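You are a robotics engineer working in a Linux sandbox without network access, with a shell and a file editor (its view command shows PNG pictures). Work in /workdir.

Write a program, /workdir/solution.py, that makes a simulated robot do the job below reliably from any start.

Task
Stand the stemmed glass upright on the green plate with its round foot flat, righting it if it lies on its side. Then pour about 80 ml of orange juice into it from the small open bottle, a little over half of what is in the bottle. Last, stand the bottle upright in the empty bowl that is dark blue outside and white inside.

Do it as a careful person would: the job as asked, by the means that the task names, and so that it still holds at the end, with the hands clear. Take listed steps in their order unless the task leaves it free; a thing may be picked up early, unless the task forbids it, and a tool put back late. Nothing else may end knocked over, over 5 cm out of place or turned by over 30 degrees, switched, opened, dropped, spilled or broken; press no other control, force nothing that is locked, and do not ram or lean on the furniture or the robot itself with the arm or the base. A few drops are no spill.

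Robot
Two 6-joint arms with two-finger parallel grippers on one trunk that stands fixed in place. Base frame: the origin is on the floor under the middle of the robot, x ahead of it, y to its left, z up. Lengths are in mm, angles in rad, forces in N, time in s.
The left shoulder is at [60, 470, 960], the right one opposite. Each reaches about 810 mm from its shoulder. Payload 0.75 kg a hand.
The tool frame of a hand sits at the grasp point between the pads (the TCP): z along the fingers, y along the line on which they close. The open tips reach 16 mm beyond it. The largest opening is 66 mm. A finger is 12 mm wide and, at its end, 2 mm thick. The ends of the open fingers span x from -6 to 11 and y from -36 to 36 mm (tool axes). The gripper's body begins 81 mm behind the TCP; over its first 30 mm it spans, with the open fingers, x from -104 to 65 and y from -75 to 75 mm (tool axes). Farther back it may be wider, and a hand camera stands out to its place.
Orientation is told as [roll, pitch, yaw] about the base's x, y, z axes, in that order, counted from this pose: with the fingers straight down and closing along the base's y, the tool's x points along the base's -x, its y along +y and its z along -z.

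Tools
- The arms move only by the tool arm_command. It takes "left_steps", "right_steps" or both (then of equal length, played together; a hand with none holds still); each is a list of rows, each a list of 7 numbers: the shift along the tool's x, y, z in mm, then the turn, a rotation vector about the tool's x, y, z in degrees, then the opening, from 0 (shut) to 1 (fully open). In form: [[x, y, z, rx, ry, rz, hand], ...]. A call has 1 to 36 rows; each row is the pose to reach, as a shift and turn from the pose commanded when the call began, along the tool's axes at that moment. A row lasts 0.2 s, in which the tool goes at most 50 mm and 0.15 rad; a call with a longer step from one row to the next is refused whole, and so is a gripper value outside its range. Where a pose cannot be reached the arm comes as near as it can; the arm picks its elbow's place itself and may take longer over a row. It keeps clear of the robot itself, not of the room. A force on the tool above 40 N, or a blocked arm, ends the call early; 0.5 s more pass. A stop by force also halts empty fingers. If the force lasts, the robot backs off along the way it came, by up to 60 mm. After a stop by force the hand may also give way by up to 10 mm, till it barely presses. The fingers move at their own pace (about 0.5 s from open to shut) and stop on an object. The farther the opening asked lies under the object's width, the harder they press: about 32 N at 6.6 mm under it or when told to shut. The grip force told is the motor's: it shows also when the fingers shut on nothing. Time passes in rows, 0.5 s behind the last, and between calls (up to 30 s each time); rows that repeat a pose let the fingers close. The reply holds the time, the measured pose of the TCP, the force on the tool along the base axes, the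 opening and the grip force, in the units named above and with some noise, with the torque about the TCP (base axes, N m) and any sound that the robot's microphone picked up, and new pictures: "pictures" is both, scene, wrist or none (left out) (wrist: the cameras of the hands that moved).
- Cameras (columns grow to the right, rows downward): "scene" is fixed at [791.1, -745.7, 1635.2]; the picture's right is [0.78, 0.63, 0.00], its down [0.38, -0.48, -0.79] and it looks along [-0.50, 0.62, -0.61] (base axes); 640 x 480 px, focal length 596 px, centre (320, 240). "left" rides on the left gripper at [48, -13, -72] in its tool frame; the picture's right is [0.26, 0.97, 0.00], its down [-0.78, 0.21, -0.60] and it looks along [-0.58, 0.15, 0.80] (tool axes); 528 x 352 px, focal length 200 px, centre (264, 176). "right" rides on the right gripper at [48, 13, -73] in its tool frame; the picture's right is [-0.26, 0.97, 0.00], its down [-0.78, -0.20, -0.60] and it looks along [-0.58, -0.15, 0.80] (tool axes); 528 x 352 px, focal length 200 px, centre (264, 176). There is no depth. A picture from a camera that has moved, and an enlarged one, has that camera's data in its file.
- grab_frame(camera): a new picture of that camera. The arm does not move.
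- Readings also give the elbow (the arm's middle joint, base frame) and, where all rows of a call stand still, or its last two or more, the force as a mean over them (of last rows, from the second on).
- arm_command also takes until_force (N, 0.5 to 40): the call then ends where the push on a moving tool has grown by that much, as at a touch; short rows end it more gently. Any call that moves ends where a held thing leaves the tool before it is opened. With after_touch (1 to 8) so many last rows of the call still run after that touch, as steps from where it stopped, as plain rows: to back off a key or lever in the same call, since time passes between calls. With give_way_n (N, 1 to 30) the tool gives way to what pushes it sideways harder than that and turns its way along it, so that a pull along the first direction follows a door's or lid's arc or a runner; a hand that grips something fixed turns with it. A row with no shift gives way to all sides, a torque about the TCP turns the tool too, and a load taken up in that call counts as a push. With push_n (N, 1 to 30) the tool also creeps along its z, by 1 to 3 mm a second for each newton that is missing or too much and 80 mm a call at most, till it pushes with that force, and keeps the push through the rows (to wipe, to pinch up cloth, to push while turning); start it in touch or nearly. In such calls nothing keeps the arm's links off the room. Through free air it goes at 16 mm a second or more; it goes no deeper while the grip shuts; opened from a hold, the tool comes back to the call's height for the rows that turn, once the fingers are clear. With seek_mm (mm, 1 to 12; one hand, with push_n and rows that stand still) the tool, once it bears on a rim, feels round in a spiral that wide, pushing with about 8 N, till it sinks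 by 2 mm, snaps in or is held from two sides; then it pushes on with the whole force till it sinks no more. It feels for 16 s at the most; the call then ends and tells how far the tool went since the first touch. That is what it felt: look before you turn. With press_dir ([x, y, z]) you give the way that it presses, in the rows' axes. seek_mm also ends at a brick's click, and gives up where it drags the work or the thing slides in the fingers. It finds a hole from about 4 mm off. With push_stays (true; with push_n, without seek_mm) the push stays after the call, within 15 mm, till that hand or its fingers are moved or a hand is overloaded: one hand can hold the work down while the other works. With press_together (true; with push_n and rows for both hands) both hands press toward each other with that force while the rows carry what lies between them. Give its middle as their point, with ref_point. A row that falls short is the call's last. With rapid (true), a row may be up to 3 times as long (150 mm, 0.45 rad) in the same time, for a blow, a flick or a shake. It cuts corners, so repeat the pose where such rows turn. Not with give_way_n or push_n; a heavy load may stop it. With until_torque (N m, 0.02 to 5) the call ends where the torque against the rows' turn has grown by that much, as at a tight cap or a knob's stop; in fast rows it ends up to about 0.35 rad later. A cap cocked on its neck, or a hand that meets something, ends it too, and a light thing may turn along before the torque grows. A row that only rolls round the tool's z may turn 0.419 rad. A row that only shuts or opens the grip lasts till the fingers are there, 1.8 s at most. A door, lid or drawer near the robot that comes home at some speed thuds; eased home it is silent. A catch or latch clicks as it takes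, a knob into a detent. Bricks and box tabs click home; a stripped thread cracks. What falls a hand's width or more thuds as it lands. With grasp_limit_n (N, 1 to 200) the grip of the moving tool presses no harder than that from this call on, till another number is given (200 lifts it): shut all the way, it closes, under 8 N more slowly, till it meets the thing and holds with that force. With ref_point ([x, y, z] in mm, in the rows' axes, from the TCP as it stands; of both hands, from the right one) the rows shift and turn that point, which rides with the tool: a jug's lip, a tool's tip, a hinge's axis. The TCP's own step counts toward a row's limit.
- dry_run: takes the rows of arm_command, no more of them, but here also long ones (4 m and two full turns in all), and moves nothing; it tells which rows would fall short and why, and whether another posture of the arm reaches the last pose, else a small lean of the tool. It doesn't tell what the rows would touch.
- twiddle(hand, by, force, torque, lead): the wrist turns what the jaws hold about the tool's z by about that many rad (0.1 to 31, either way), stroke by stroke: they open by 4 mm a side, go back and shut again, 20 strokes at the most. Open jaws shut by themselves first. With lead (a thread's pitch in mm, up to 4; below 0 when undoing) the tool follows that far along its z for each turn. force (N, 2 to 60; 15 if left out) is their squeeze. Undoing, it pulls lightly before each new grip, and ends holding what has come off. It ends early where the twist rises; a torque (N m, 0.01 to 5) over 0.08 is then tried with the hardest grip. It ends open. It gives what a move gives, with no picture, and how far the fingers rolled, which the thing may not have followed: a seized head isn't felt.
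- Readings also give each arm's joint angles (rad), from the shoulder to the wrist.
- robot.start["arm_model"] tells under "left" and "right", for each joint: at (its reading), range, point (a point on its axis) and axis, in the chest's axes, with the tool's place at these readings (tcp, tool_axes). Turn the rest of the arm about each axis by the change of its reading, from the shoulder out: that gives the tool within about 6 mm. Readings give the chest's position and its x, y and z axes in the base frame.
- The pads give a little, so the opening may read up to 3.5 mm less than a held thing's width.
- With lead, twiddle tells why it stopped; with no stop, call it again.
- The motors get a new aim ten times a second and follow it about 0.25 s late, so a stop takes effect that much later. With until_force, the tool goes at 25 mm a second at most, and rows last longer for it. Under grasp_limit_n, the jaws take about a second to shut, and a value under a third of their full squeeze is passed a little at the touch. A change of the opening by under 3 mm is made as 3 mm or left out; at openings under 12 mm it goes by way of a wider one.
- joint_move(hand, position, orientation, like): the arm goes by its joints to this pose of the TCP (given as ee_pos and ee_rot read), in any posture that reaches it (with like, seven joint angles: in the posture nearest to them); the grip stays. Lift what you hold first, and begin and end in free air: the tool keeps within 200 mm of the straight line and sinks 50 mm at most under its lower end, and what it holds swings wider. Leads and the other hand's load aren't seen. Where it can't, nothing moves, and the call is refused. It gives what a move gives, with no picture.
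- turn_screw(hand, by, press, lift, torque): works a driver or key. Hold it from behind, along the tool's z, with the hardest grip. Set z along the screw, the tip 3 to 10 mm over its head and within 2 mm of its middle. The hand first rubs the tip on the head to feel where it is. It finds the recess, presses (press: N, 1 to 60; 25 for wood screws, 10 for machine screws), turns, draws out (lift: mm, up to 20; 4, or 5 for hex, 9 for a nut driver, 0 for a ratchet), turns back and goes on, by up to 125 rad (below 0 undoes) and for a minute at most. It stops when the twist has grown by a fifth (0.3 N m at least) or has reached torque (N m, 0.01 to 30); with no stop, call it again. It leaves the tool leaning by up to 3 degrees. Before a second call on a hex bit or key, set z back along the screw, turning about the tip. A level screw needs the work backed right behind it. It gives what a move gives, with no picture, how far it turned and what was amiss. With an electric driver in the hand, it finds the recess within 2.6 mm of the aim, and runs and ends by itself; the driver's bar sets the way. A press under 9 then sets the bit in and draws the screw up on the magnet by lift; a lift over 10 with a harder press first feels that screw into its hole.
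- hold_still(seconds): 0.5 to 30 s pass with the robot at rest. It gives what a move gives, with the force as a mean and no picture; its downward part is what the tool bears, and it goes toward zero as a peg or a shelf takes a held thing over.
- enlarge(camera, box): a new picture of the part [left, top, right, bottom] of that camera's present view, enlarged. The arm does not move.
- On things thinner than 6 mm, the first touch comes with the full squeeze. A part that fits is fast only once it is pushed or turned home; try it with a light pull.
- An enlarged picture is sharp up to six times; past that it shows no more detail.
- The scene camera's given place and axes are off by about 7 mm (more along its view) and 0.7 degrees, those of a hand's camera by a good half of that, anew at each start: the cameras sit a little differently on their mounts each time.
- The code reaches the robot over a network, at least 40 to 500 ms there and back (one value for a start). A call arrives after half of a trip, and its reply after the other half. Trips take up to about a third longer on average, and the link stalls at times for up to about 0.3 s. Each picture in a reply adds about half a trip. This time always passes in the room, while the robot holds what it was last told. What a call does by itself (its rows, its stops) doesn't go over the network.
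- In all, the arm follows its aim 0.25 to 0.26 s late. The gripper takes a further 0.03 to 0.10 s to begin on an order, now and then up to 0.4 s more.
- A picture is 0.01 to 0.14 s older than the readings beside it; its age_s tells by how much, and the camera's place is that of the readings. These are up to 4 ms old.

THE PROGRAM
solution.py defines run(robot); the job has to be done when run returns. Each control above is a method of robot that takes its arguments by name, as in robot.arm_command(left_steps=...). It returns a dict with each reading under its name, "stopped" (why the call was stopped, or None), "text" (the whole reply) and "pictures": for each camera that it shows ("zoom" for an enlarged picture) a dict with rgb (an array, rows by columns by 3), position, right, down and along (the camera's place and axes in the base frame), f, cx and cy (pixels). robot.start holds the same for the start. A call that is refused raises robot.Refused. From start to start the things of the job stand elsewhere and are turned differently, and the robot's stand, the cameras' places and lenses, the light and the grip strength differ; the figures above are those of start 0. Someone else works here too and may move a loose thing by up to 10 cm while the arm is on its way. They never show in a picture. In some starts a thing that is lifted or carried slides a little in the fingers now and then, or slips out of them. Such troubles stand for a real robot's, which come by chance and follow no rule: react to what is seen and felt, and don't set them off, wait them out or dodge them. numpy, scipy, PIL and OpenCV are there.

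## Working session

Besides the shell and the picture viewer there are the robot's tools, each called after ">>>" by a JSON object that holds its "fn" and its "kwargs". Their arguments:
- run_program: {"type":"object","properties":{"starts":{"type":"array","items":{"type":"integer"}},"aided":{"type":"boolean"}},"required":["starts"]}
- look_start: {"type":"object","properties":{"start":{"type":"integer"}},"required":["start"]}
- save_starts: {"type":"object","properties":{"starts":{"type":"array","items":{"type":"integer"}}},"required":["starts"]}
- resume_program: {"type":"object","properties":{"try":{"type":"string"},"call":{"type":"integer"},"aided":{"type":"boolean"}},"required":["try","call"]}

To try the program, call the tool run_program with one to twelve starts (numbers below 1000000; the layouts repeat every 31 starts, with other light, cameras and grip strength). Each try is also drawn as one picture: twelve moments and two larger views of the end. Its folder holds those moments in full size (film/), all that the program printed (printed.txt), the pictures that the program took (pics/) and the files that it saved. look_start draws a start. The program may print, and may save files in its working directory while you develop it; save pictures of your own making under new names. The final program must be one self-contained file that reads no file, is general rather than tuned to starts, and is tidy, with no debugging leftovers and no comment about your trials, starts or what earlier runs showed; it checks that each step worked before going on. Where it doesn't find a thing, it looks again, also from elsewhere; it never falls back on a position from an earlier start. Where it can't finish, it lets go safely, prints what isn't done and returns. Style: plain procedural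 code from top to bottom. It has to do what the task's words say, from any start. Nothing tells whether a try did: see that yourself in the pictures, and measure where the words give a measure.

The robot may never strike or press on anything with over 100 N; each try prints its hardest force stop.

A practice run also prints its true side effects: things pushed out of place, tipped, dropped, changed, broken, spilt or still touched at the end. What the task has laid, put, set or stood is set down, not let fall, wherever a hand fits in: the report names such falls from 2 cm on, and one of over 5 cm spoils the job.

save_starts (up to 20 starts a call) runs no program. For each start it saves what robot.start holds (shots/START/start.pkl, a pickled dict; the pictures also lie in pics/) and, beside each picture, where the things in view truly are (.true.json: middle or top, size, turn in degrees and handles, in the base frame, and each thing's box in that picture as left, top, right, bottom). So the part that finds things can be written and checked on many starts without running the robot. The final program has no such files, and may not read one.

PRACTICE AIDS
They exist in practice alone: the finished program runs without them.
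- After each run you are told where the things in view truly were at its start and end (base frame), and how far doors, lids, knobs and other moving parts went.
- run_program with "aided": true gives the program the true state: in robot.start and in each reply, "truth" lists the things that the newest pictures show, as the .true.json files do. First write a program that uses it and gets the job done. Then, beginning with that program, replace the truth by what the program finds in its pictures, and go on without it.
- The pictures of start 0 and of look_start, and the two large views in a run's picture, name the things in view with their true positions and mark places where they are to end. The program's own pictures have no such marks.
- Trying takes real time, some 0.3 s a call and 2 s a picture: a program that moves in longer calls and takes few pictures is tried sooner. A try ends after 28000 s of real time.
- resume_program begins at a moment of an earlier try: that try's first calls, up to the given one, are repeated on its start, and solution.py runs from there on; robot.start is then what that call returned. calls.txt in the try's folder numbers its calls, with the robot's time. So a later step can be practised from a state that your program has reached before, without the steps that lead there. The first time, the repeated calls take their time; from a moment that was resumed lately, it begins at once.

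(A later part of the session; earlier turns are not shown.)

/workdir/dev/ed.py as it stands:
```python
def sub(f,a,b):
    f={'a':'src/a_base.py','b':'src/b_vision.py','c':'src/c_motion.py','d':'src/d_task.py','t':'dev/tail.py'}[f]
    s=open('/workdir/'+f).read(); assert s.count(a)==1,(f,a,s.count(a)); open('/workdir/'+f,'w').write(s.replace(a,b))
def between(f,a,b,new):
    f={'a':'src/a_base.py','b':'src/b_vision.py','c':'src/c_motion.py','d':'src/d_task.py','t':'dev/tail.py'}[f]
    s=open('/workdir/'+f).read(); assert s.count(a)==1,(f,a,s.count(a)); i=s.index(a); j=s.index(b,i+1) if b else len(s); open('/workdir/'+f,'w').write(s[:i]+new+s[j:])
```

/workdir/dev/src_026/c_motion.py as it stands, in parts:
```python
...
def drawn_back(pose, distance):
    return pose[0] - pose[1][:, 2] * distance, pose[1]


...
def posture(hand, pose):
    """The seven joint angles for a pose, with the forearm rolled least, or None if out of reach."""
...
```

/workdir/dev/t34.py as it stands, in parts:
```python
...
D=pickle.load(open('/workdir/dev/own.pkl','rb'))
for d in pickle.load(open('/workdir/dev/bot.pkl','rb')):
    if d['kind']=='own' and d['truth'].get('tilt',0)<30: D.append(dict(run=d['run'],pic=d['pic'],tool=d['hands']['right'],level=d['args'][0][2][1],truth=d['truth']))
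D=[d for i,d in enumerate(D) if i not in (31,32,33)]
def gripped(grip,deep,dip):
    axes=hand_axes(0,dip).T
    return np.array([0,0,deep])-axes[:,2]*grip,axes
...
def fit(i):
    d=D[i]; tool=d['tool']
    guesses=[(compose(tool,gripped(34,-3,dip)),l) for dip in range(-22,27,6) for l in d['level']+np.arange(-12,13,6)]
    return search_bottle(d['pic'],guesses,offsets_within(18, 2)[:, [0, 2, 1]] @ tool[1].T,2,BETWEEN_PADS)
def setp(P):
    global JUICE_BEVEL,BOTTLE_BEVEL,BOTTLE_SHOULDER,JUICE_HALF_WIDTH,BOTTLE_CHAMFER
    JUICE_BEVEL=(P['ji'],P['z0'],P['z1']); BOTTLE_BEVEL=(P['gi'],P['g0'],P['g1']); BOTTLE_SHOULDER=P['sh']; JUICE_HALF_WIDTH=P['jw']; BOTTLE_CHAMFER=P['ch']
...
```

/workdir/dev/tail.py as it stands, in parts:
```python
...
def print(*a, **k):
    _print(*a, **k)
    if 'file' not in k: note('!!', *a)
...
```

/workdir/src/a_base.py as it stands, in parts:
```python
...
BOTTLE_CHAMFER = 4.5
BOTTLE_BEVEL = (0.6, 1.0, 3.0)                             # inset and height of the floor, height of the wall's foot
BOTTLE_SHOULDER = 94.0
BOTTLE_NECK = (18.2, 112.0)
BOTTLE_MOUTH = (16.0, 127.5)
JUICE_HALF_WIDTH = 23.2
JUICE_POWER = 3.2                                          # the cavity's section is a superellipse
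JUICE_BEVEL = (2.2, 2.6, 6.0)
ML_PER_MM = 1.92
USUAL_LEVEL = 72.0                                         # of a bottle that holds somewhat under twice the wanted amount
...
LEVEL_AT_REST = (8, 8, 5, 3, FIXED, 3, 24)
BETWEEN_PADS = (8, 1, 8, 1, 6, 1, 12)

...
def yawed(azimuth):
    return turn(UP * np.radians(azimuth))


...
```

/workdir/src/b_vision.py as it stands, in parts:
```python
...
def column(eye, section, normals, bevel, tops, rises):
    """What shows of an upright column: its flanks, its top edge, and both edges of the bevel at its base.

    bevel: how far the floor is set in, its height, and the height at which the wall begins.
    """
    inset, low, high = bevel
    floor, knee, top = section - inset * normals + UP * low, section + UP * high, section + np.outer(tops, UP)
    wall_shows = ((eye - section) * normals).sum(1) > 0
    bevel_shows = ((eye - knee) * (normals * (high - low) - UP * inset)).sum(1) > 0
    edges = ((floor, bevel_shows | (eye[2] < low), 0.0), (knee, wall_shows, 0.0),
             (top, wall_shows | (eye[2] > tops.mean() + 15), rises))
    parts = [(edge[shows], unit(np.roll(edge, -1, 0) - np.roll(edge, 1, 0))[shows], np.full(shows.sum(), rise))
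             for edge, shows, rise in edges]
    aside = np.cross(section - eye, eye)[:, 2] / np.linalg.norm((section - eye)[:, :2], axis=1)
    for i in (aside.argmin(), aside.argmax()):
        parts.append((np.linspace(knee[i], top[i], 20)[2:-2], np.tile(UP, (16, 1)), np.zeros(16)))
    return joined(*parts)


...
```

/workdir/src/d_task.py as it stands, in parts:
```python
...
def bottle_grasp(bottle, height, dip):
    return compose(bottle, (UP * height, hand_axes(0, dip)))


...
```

View /workdir/dev/v.png

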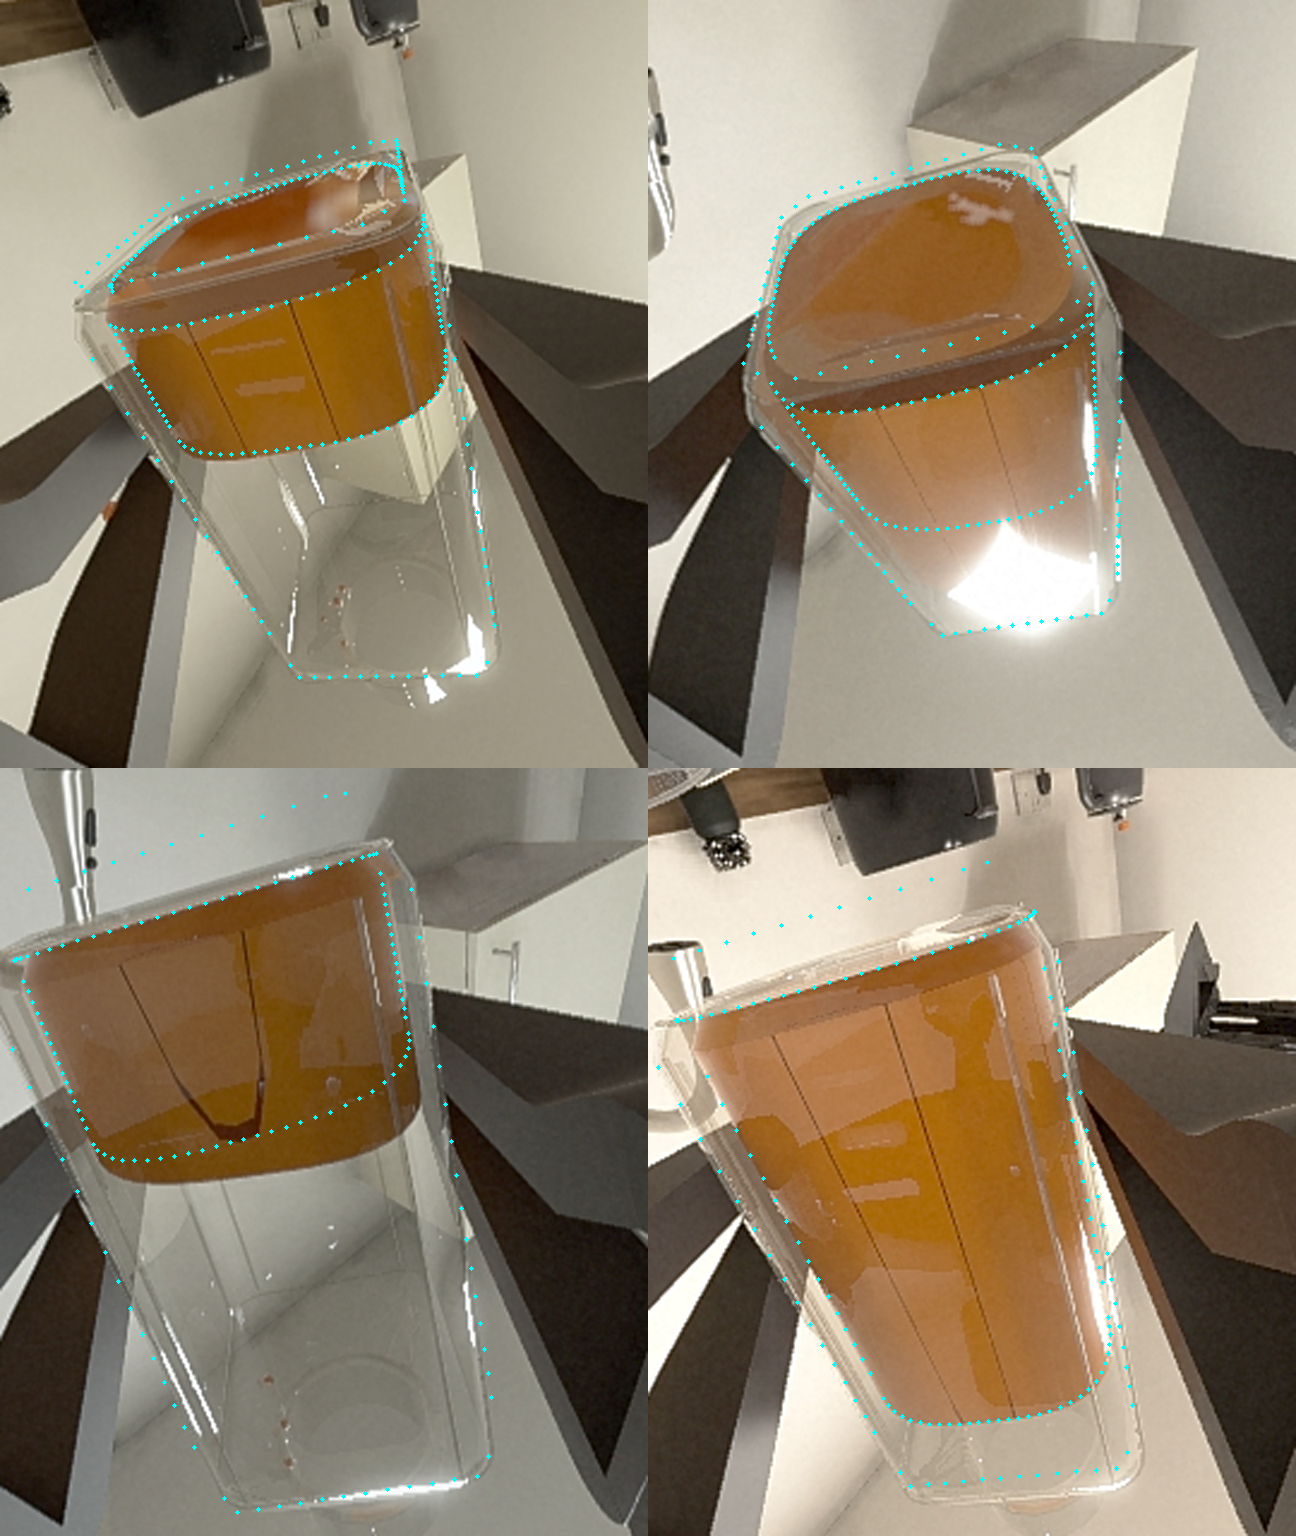

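```bash
cd /workdir && sed -i "s/if d\['kind'\]=='own' and/if d['kind']=='own' and d['run']>'03' and/" dev/t34.py; export OMP_NUM_THREADS=1 OPENBLAS_NUM_THREADS=1; time python dev/t34.py; time python dev/t34.py cal
```

```text
22_start11 0: 29 -2 -2 L74 m91 | 1: 28 -2 -3 L74 m86 | 2: 29 -2 -2 L50 m90 | 3: 29 -2 -2 L36 m94
22_start2  4: 24 -5 -9 L57 m82 | 5: 24 -5 -9 L42 m93 | 6: 24 -5 -9 L43 m83
22_start25 7: 49 -6 9 L41 m60 | 8: 17 -7 4 L35 m55 | 9: 49 -6 8 L45 m75 | 10: 48 -6 9 L44 m69 | 11: 48 -6 9 L44 m67
22_start4  12: 32 -2 -0 L74 m86 | 13: 29 -3 -2 L70 m83 | 14: 32 -2 0 L43 m91
23_start13 15: 39 -1 -5 L71 m84
23_start2  16: 32 -2 -3 L74 m81
23_start25 17: 31 -2 -2 L73 m84
23_start3  18: 35 -4 -1 L72 m89
26_start0  19: 34 -5 2 L69 m85 | 20: 33 -3 3 L28 m94
26_start10 21: 34 -10 -2 L63 m80 | 22: 36 -9 14 L22 m111
26_start12 23: 38 -4 7 L63 m116 | 24: 44 -2 10 L36 m94 | 25: 51 -1 14 L35 m69
26_start14 26: 33 -4 2 L72 m87 | 27: 33 -4 2 L28 m100
26_start16 28: 30 2 16 L67 m90 | 29: 38 -5 15 L33 m95 | 30: 43 -7 28 L34 m97
26_start17 31: 34 -4 2 L71 m88 | 32: 34 -4 2 L28 m94
26_start18 33: 40 -4 -3 L73 m86 | 34: 39 -4 -3 L29 m92
26_start6  35: 31 -3 4 L73 m95 | 36: 30 -3 5 L28 m98
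26_start7  37: 30 -5 9 L69 m91 | 38: 31 -5 9 L35 m92 | 39: 31 -6 15 L34 m85
26_start8  40: 32 -5 -5 L74 m80 | 41: 34 -6 4 L30 m89 | 42: 28 -9 16 L20 m76
26_start9  43: 35 -2 -4 L73 m85 | 44: 35 -2 -3 L27 m98
33_start16 45: 31 -8 -24 L85 m77 | 46: 31 -8 -22 L63 m96 | 47: 31 -7 -22 L68 m95 | 48: 31 -7 -22 L48 m99 | 49: 31 -7 -22 L36 m102 | 50: 32 -12 -19 L35 m100 | 51: 32 -11 -19 L17 m98
33_start19 52: 32 -6 -8 L51 m77 | 53: 34 -6 -6 L73 m77 | 54: 35 -6 -5 L72 m82 | 55: 35 -6 -5 L49 m96 | 56: 35 -6 -5 L36 m99 | 57: 36 -6 -1 L31 m91 | 58: 39 -6 13 L17 m85 | 59: 40 -7 15 L19 m80 | 60: 40 -7 15 L19 m80 | 61: 41 -8 18 L31 m76 | 62: 41 -8 18 L31 m80
33_start7  63: 32 -7 14 L62 m110 | 64: 31 -6 13 L63 m87 | 65: 32 -6 13 L62 m107 | 66: 32 -6 14 L46 m108 | 67: 36 -6 13 L33 m99 | 68: 36 -5 13 L29 m98 | 69: 35 -5 14 L29 m110
0 0.4965408660198461 {'ji': 2.2, 'z0': 2.6, 'z1': 6.0, 'gi': 0.6, 'g0': 1.0, 'g1': 3.0, 'sh': 94.0, 'jw': 23.2, 'ch': 4.5}
1 0.5337219606169009 {'ji': 2.2, 'z0': 2.6, 'z1': 6.0, 'gi': 0.6, 'g0': 2.4, 'g1': 2.2, 'sh': 94.0, 'jw': 23.5, 'ch': 4.5}
2 0.5396928138826683 {'ji': 2.2, 'z0': 2.2, 'z1': 5.6, 'gi': 0.6, 'g0': 2.4, 'g1': 2.2, 'sh': 94.0, 'jw': 23.5, 'ch': 4.5}
0.5419977787467589 {'ji': 2.2, 'z0': 2.2, 'z1': 5.6, 'gi': 0.6, 'g0': 2.05, 'g1': 2.2, 'sh': 94.0, 'jw': 23.5, 'ch': 5.0}
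real	0m16.054s
user	0m30.318s
sys	0m0.318s

real	1m22.833s
user	2m41.414s
sys	0m0.446s
```

```bash
cd /workdir && export OMP_NUM_THREADS=1 OPENBLAS_NUM_THREADS=1; python dev/t34.py 63 22 28 58 51 23 >/dev/null
```

```text
(no output)
```

View /workdir/dev/v.png

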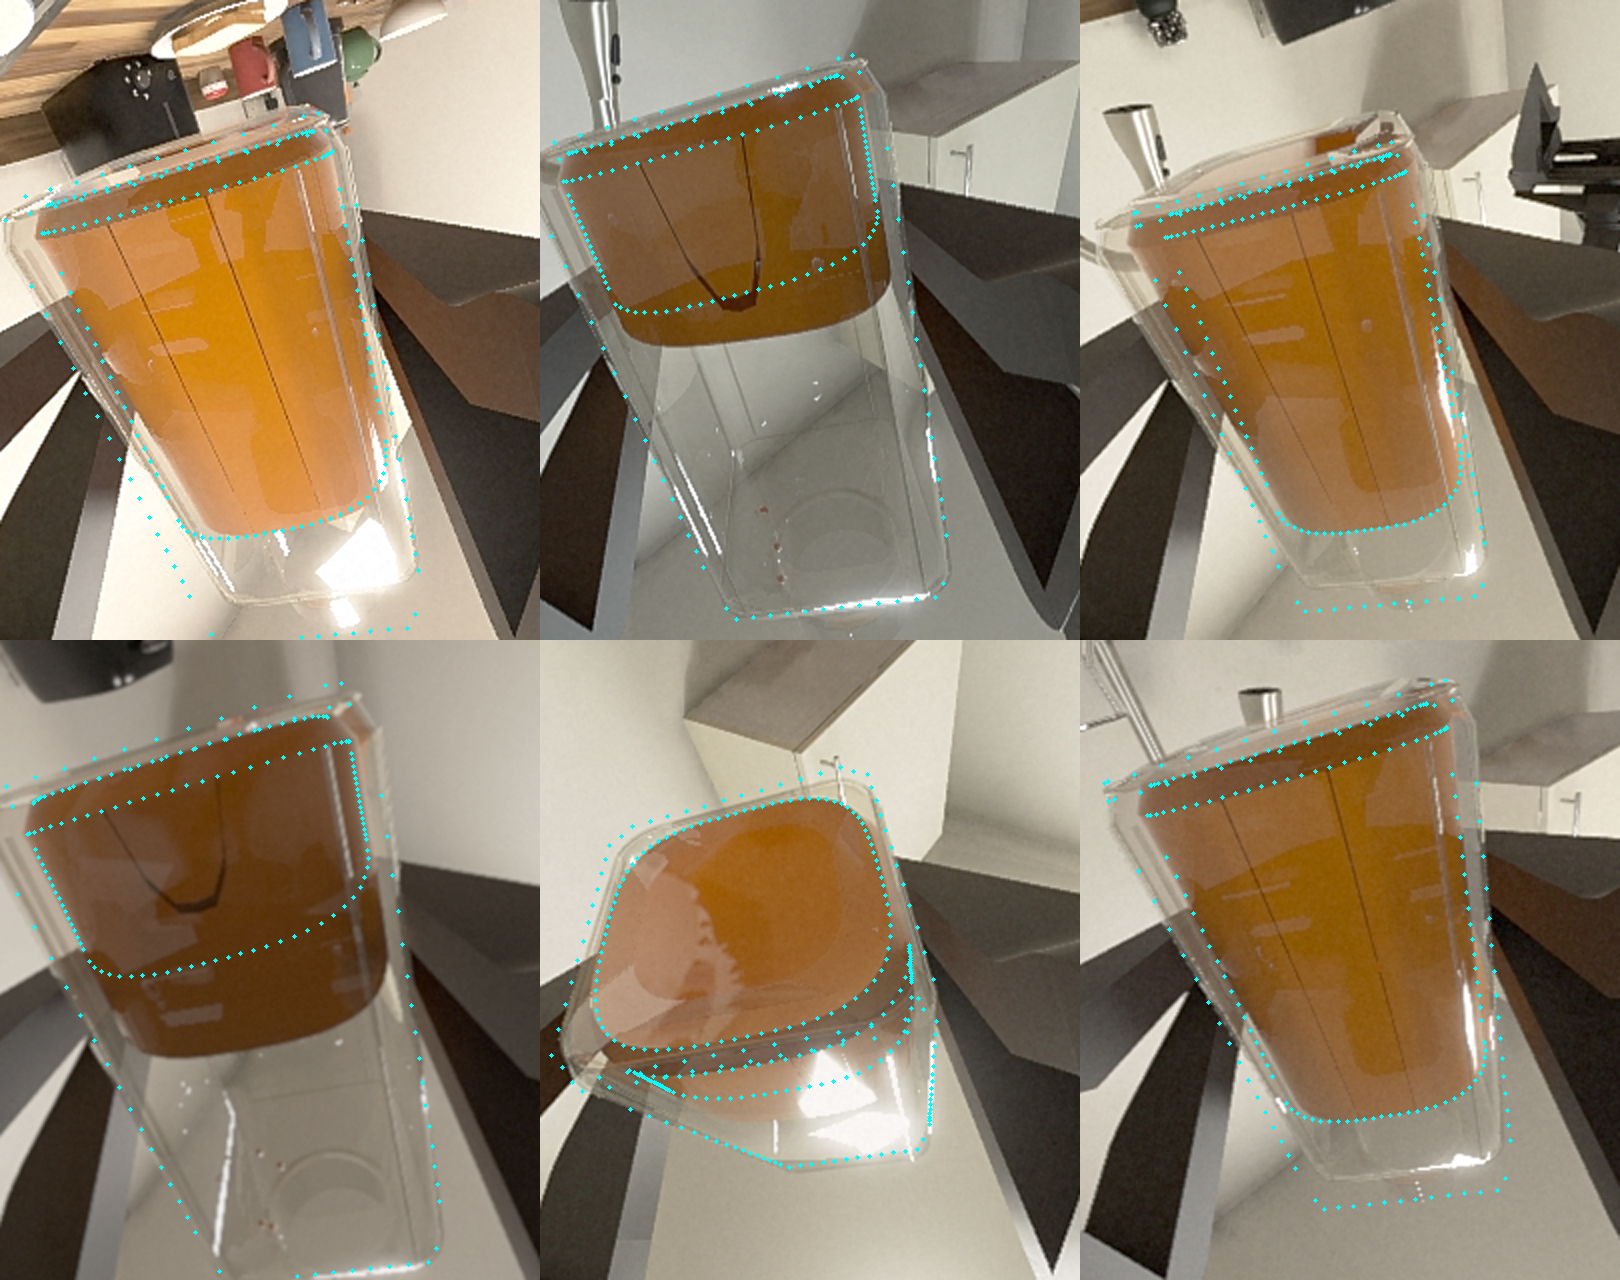

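```bash
cd /workdir && python - <<'EOF'
exec(open('/workdir/dev/ed.py').read())
sub('b','''    edges = ((floor, bevel_shows | (eye[2] < low), 0.0), (knee, wall_shows, 0.0),''','''    from_below = low - eye[2] > 0.05 * np.hypot(*eye[:2])
    edges = ((floor, bevel_shows | (from_below & ~wall_shows), 0.0), (knee, wall_shows, 0.0),''')
sub('a','JUICE_BEVEL = (2.2, 2.6, 6.0)\n','JUICE_BEVEL = (2.2, 2.3, 5.7)                              # inset and height of its floor, height of its wall\'s foot\n')
sub('a','BOTTLE_BEVEL = (0.6, 1.0, 3.0)                             # inset and height of the floor, height of the wall\'s foot\n','')
sub('b','BOTTLE_BEVEL','(0, 2, 2)')
sub('a','JUICE_HALF_WIDTH = 23.2','JUICE_HALF_WIDTH = 23.4')
sub('a','BETWEEN_PADS = (8, 1, 8, 1, 6, 1, 12)','BETWEEN_PADS = (8, 1, 8, 1, 6, 1, 2)')
EOF
python - <<'EOF'
s=open('/workdir/dev/t34.py').read()
s=s.replace("for l in d['level']+np.arange(-12,13,6)]","for l in [d['level']]]")
s=s.replace("def gripped","""LV={2:48,3:35,5:42,6:40,7:70.5,8:70.5,48:42,49:30.6,50:29.5,51:29.5,55:48.5,56:35.1,57:30.4,66:50.2,67:32.7,68:28.7}
for i,d in enumerate(D): d['level']=LV.get(i,70.5 if d['level']>60 else d['level'])
D[47]['level']=60.3
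def gripped""")
open('/workdir/dev/t34.py','w').write(s)
EOF
export OMP_NUM_THREADS=1 OPENBLAS_NUM_THREADS=1; python dev/t34.py
cat > dev/t30.py <<'EOF'
exec(open('/workdir/dev/lib.py').read())
np.set_printoptions(precision=2,suppress=True,linewidth=200)
f=lambda q: None if q is None else '%.2f %.2f %.2f|%.2f %.2f %.2f'%tuple(q[[0,1,3,4,5,6]])
for H,a in (((200,60,1050),90),((240,60,1050),85),((200,60,1050),82)):
    H=np.array(H,float); print(H,a)
    for dip,k in ((2,0),(2,130),(-15,0),(15,0),(28,0)): print('  R',dip,k,f(posture('right',drawn_back(bottle_grasp((H,yawed(a)),32,dip),k))))
    for dip,k in ((52,0),(52,130),(34,0),(34,130)): print('  L',dip,k,f(posture('left',drawn_back(bottle_grasp((H,yawed(a-180)),82,dip),k))))
EOF
python dev/t30.py
```

```text
22_start11 0: 29 -1 0 L70 m85 | 1: 28 -0 -0 L73 m87 | 2: 28 -2 -1 L49 m96 | 3: 28 -2 -1 L36 m100
22_start2  4: 23 -5 -9 L72 m83 | 5: 23 -5 -9 L42 m96 | 6: 23 -5 -9 L38 m91
22_start25 7: 51 -6 8 L69 m61 | 8: 48 -6 7 L66 m72 | 9: 44 -10 18 L39 m67 | 10: 45 -11 21 L40 m64 | 11: 45 -11 21 L40 m68
22_start4  12: 31 -2 0 L73 m91 | 13: 32 -2 0 L71 m86 | 14: 31 -2 0 L43 m97
23_start13 15: 38 -1 -5 L71 m90
23_start2  16: 31 -1 -3 L74 m81
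23_start25 17: 32 0 2 L73 m84
23_start3  18: 35 -4 -0 L72 m94
26_start0  19: 33 -4 3 L69 m89 | 20: 33 -2 3 L28 m96
26_start10 21: 34 -10 -2 L72 m80 | 22: 36 -9 14 L28 m93
26_start12 23: 40 -2 3 L71 m93 | 24: 44 -2 10 L30 m99 | 25: 51 -1 15 L27 m76
26_start14 26: 33 -4 2 L71 m92 | 27: 33 -4 2 L27 m104
26_start16 28: 35 -3 6 L73 m95 | 29: 39 -3 11 L35 m96 | 30: 43 -7 28 L33 m100
26_start17 31: 34 -4 3 L71 m95 | 32: 33 -4 3 L28 m101
26_start18 33: 39 -4 -2 L72 m90 | 34: 39 -4 -2 L29 m97
26_start6  35: 30 -3 4 L72 m98 | 36: 30 -2 5 L28 m104
26_start7  37: 33 -4 10 L71 m107 | 38: 33 -4 10 L37 m111 | 39: 33 -5 10 L37 m98
26_start8  40: 32 -5 -4 L73 m86 | 41: 31 -7 9 L27 m85 | 42: 34 -6 4 L30 m65
26_start9  43: 34 -2 -3 L72 m90 | 44: 34 -2 -3 L27 m104
33_start16 45: 31 -8 -23 L73 m82 | 46: 31 -7 -21 L72 m98 | 47: 31 -7 -21 L63 m99 | 48: 31 -7 -21 L47 m104 | 49: 31 -7 -21 L35 m107 | 50: 31 -12 -19 L34 m107 | 51: 31 -11 -19 L33 m102
33_start19 52: 33 -4 -4 L70 m66 | 53: 34 -5 -5 L71 m85 | 54: 34 -5 -5 L72 m86 | 55: 34 -5 -5 L49 m101 | 56: 34 -5 -5 L36 m105 | 57: 35 -5 -1 L31 m97 | 58: 39 -6 13 L31 m82 | 59: 40 -6 16 L25 m83 | 60: 40 -7 16 L30 m81 | 61: 41 -7 18 L30 m81 | 62: 41 -7 18 L30 m85
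33_start7  63: 34 -5 8 L71 m97 | 64: 34 -4 8 L71 m93 | 65: 33 -4 8 L71 m92 | 66: 34 -4 8 L51 m94 | 67: 35 -5 14 L33 m98 | 68: 35 -5 14 L29 m98 | 69: 35 -5 13 L29 m108
[ 200.   60. 1050.] 90
  R 2 0 1.17 0.15 1.98|-0.71 -0.64 0.58
  R 2 130 0.96 -0.20 2.38|-0.91 -0.81 0.71
  R -15 0 1.18 0.29 2.02|-0.44 -1.06 0.33
  R 15 0 1.18 0.10 1.88|-1.27 -0.40 1.14
  R 28 0 1.19 0.10 1.72|0.93 0.42 -1.07
  L 52 0 1.12 -0.13 1.62|0.31 1.06 -0.52
  L 52 130 0.98 -0.27 1.40|0.36 1.44 -0.54
  L 34 0 1.05 -0.25 1.90|0.68 0.71 -0.86
  L 34 130 0.77 -0.52 1.87|0.72 1.11 -0.89
[ 240.   60. 1050.] 85
  R 2 0 1.11 0.18 1.94|-0.67 -0.62 0.56
  R 2 130 0.93 -0.17 2.36|-0.85 -0.77 0.67
  R -15 0 1.12 0.31 1.97|-0.41 -1.03 0.32
  R 15 0 1.12 0.13 1.84|-1.26 -0.37 1.14
  R 28 0 1.14 0.14 1.68|0.87 0.40 -1.00
  L 52 0 0.99 -0.04 1.52|0.43 1.15 -0.75
  L 52 130 0.81 -0.15 1.28|0.48 1.53 -0.75
  L 34 0 0.90 -0.15 1.80|0.84 0.87 -1.11
  L 34 130 0.59 -0.36 1.75|0.86 1.27 -1.12
[ 200.   60. 1050.] 82
  R 2 0 1.25 0.13 2.01|-0.36 -0.56 0.30
  R 2 130 1.14 -0.27 2.45|-0.51 -0.64 0.41
  R -15 0 1.25 0.27 2.05|-0.21 -1.02 0.16
  R 15 0 1.25 0.08 1.91|-0.88 -0.23 0.82
  R 28 0 1.26 0.08 1.75|0.60 0.28 -0.66
  L 52 0 1.07 -0.10 1.59|0.42 1.13 -0.72
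  L 52 130 0.89 -0.21 1.35|0.47 1.52 -0.72
  L 34 0 0.99 -0.21 1.85|0.82 0.85 -1.08
  L 34 130 0.66 -0.42 1.80|0.85 1.27 -1.10
```

```bash
cd /workdir; ls; cat build.sh; wc -l src/*.py; cat src/a_base.py
```

```text
build.sh
dev
pics
runs
shots
solution.py
src
start0
#!/bin/bash
# usage: build.sh [extra dev files...]
cd /workdir; cat src/*.py "$@" > solution.py; python -c "import ast;ast.parse(open('solution.py').read())"; wc -l solution.py
  120 src/a_base.py
  380 src/b_vision.py
  189 src/c_motion.py
  560 src/d_task.py
 1249 total
"""Stand a stemmed glass on a plate, pour 80 ml of juice into it, and stand the bottle in a bowl.

Lengths are in mm. A pose is a pair (position, 3 x 3 matrix of axes) in the base frame. The arms'
readings are some degrees off, so every fine move goes by what a camera sees relative to a hand,
or by what it sees of two things at once.
"""
from types import SimpleNamespace

import cv2
import numpy as np
from scipy.linalg import block_diag
from scipy.spatial.transform import Rotation

COUNTER = 900.0
WANTED_ML = 80.0
UP = np.array([0.0, 0.0, 1.0])
UNMOVED = (np.zeros(3), np.eye(3))
WORKSPACE = (np.array([450.0, 0.0, COUNTER]), 520.0)       # middle and radius of what the hands reach of the counter
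TRIES = 10                                                 # how many troubles are worked round before giving up

# The robot.
HANDS = ("left", "right")
OTHER = {"left": "right", "right": "left"}
SHOULDERS = {"left": np.array([60.0, 470.0, 960.0]), "right": np.array([60.0, -470.0, 960.0])}
UPPER_ARM = (59.55, 300.0)                                 # the elbow's place: ahead of and above the shoulder
FOREARM = 300.0
HAND_LENGTH = 199.7
LONGEST_SPAN = 582.0                                       # shoulder to wrist; a straighter arm feels forces that aren't there
RESTING = {"left": ((230, 300, 1170), 60), "right": ((230, -260, 1170), -8)}  # place and dip, clear of the counter
FINGERS_DOWN = np.diag([-1.0, 1.0, -1.0])
FINGER_END = np.array([(-12.0, 35.9, -20), (-0.9, 33.3, 16), (9.0, 33.6, 16), (18.1, 39.4, -15)])  # its corners, tool frame

# The things, each in its own frame: origin in the middle of its base, z along its axis.
GLASS_HEIGHT = 154.0
GLASS_RINGS = ((39.7, 0.8), (49.5, 110.0), (52.5, 153.3))  # radius and height of foot, bowl's base, rim
STEM = ((3.8, 22.0), (3.8, 92.0))                          # radius and height at both ends
GLASS_WALL = ((50.7, 116.0), (52.7, 149.0))
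BOTTLE_HEIGHT = 127.5
BOTTLE_HALF_WIDTH = 23.8
BOTTLE_CHAMFER = 4.5
BOTTLE_SHOULDER = 94.0
BOTTLE_NECK = (18.2, 112.0)
BOTTLE_MOUTH = (16.0, 127.5)
JUICE_HALF_WIDTH = 23.4
JUICE_POWER = 3.2                                          # the cavity's section is a superellipse
JUICE_BEVEL = (2.2, 2.3, 5.7)                              # inset and height of its floor, height of its wall's foot
ML_PER_MM = 1.92
USUAL_LEVEL = 72.0                                         # of a bottle that holds somewhat under twice the wanted amount
SPILLING = ((10, 20, 34, 50.5, 67.5, 81, 92), (95, 90, 85, 80, 75, 70, 64))  # juice levels, and the tilts at which they run over

# How far a fit may stray from its guess: mm along, across and above the line of sight, degrees
# about these three ways, mm of juice level. What a view can't tell is fixed.
FIXED = 1e-3
ANY_POSE = (20, 20, 20, 4, 4, 4, FIXED)
SIDE_ON = (20, 20, 20, 4, FIXED, 4, FIXED)
SHIFT_ONLY = (6, 10, 6, FIXED, FIXED, FIXED, FIXED)
POSE_AND_LEVEL = (20, 20, 20, 4, 4, 4, 12)
SIDE_ON_AND_LEVEL = (20, 20, 20, 4, FIXED, 4, 12)
LEVEL_AT_REST = (8, 8, 5, 3, FIXED, 3, 24)
BETWEEN_PADS = (8, 1, 8, 1, 6, 1, 2)

# The grasps: height on the thing, and how far the fingers dip while it is upright.
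GLASS_GRIP, GLASS_DIP = 65.0, 15.0
LEAST_DIP = 11.0                                           # with less, the hand would meet the plate's rim
CARRY_GRIP, CARRY_DIP = 80.0, 52.0                         # the left hand on the bottle
POUR_GRIP, POUR_DIP = 34.0, 2.0                            # the right hand on the bottle
POUR_SHORT, POUR_ABOVE = 2.0, 40.0                         # the tipped bottle's mouth, from the middle of the glass's rim
POUR_BACK = 80.0                                           # how far the bottle is drawn back between helpings
HANDOVER = np.array([330.0, 100.0, 1050.0])                # the bottle's base when it changes hands
HANDOVER_AZIMUTHS = {"left": -39.0, "right": 51.0}


# ---------------------------------------------------------------- geometry

def unit(v):
    return np.asarray(v, float) / np.linalg.norm(v, axis=-1, keepdims=True)


def turn(vector):
    return Rotation.from_rotvec(vector).as_matrix()


def turn_of(matrix):
    return Rotation.from_matrix(matrix).as_rotvec()


def angle(a, b):
    """Angle between two directions, in degrees."""
    return np.degrees(np.arccos(np.clip(unit(a) @ unit(b), -1, 1)))


def swing(a, b):
    """The smallest turn that takes direction a to direction b."""
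    axis = np.cross(unit(a), unit(b))
    return turn(axis / max(np.linalg.norm(axis), 1e-9) * np.radians(angle(a, b)))


def heading(azimuth):
    return np.array([np.cos(np.radians(azimuth)), np.sin(np.radians(azimuth)), 0.0])


def azimuth_of(v):
    return np.degrees(np.arctan2(v[1], v[0]))


def level_distance(a, b):
    return np.hypot(a[0] - b[0], a[1] - b[1])


def yawed(azimuth):
    return turn(UP * np.radians(azimuth))


def compose(a, b):
    return a[0] + a[1] @ b[0], a[1] @ b[1]


def inverse(a):
    return -a[1].T @ a[0], a[1].T
```

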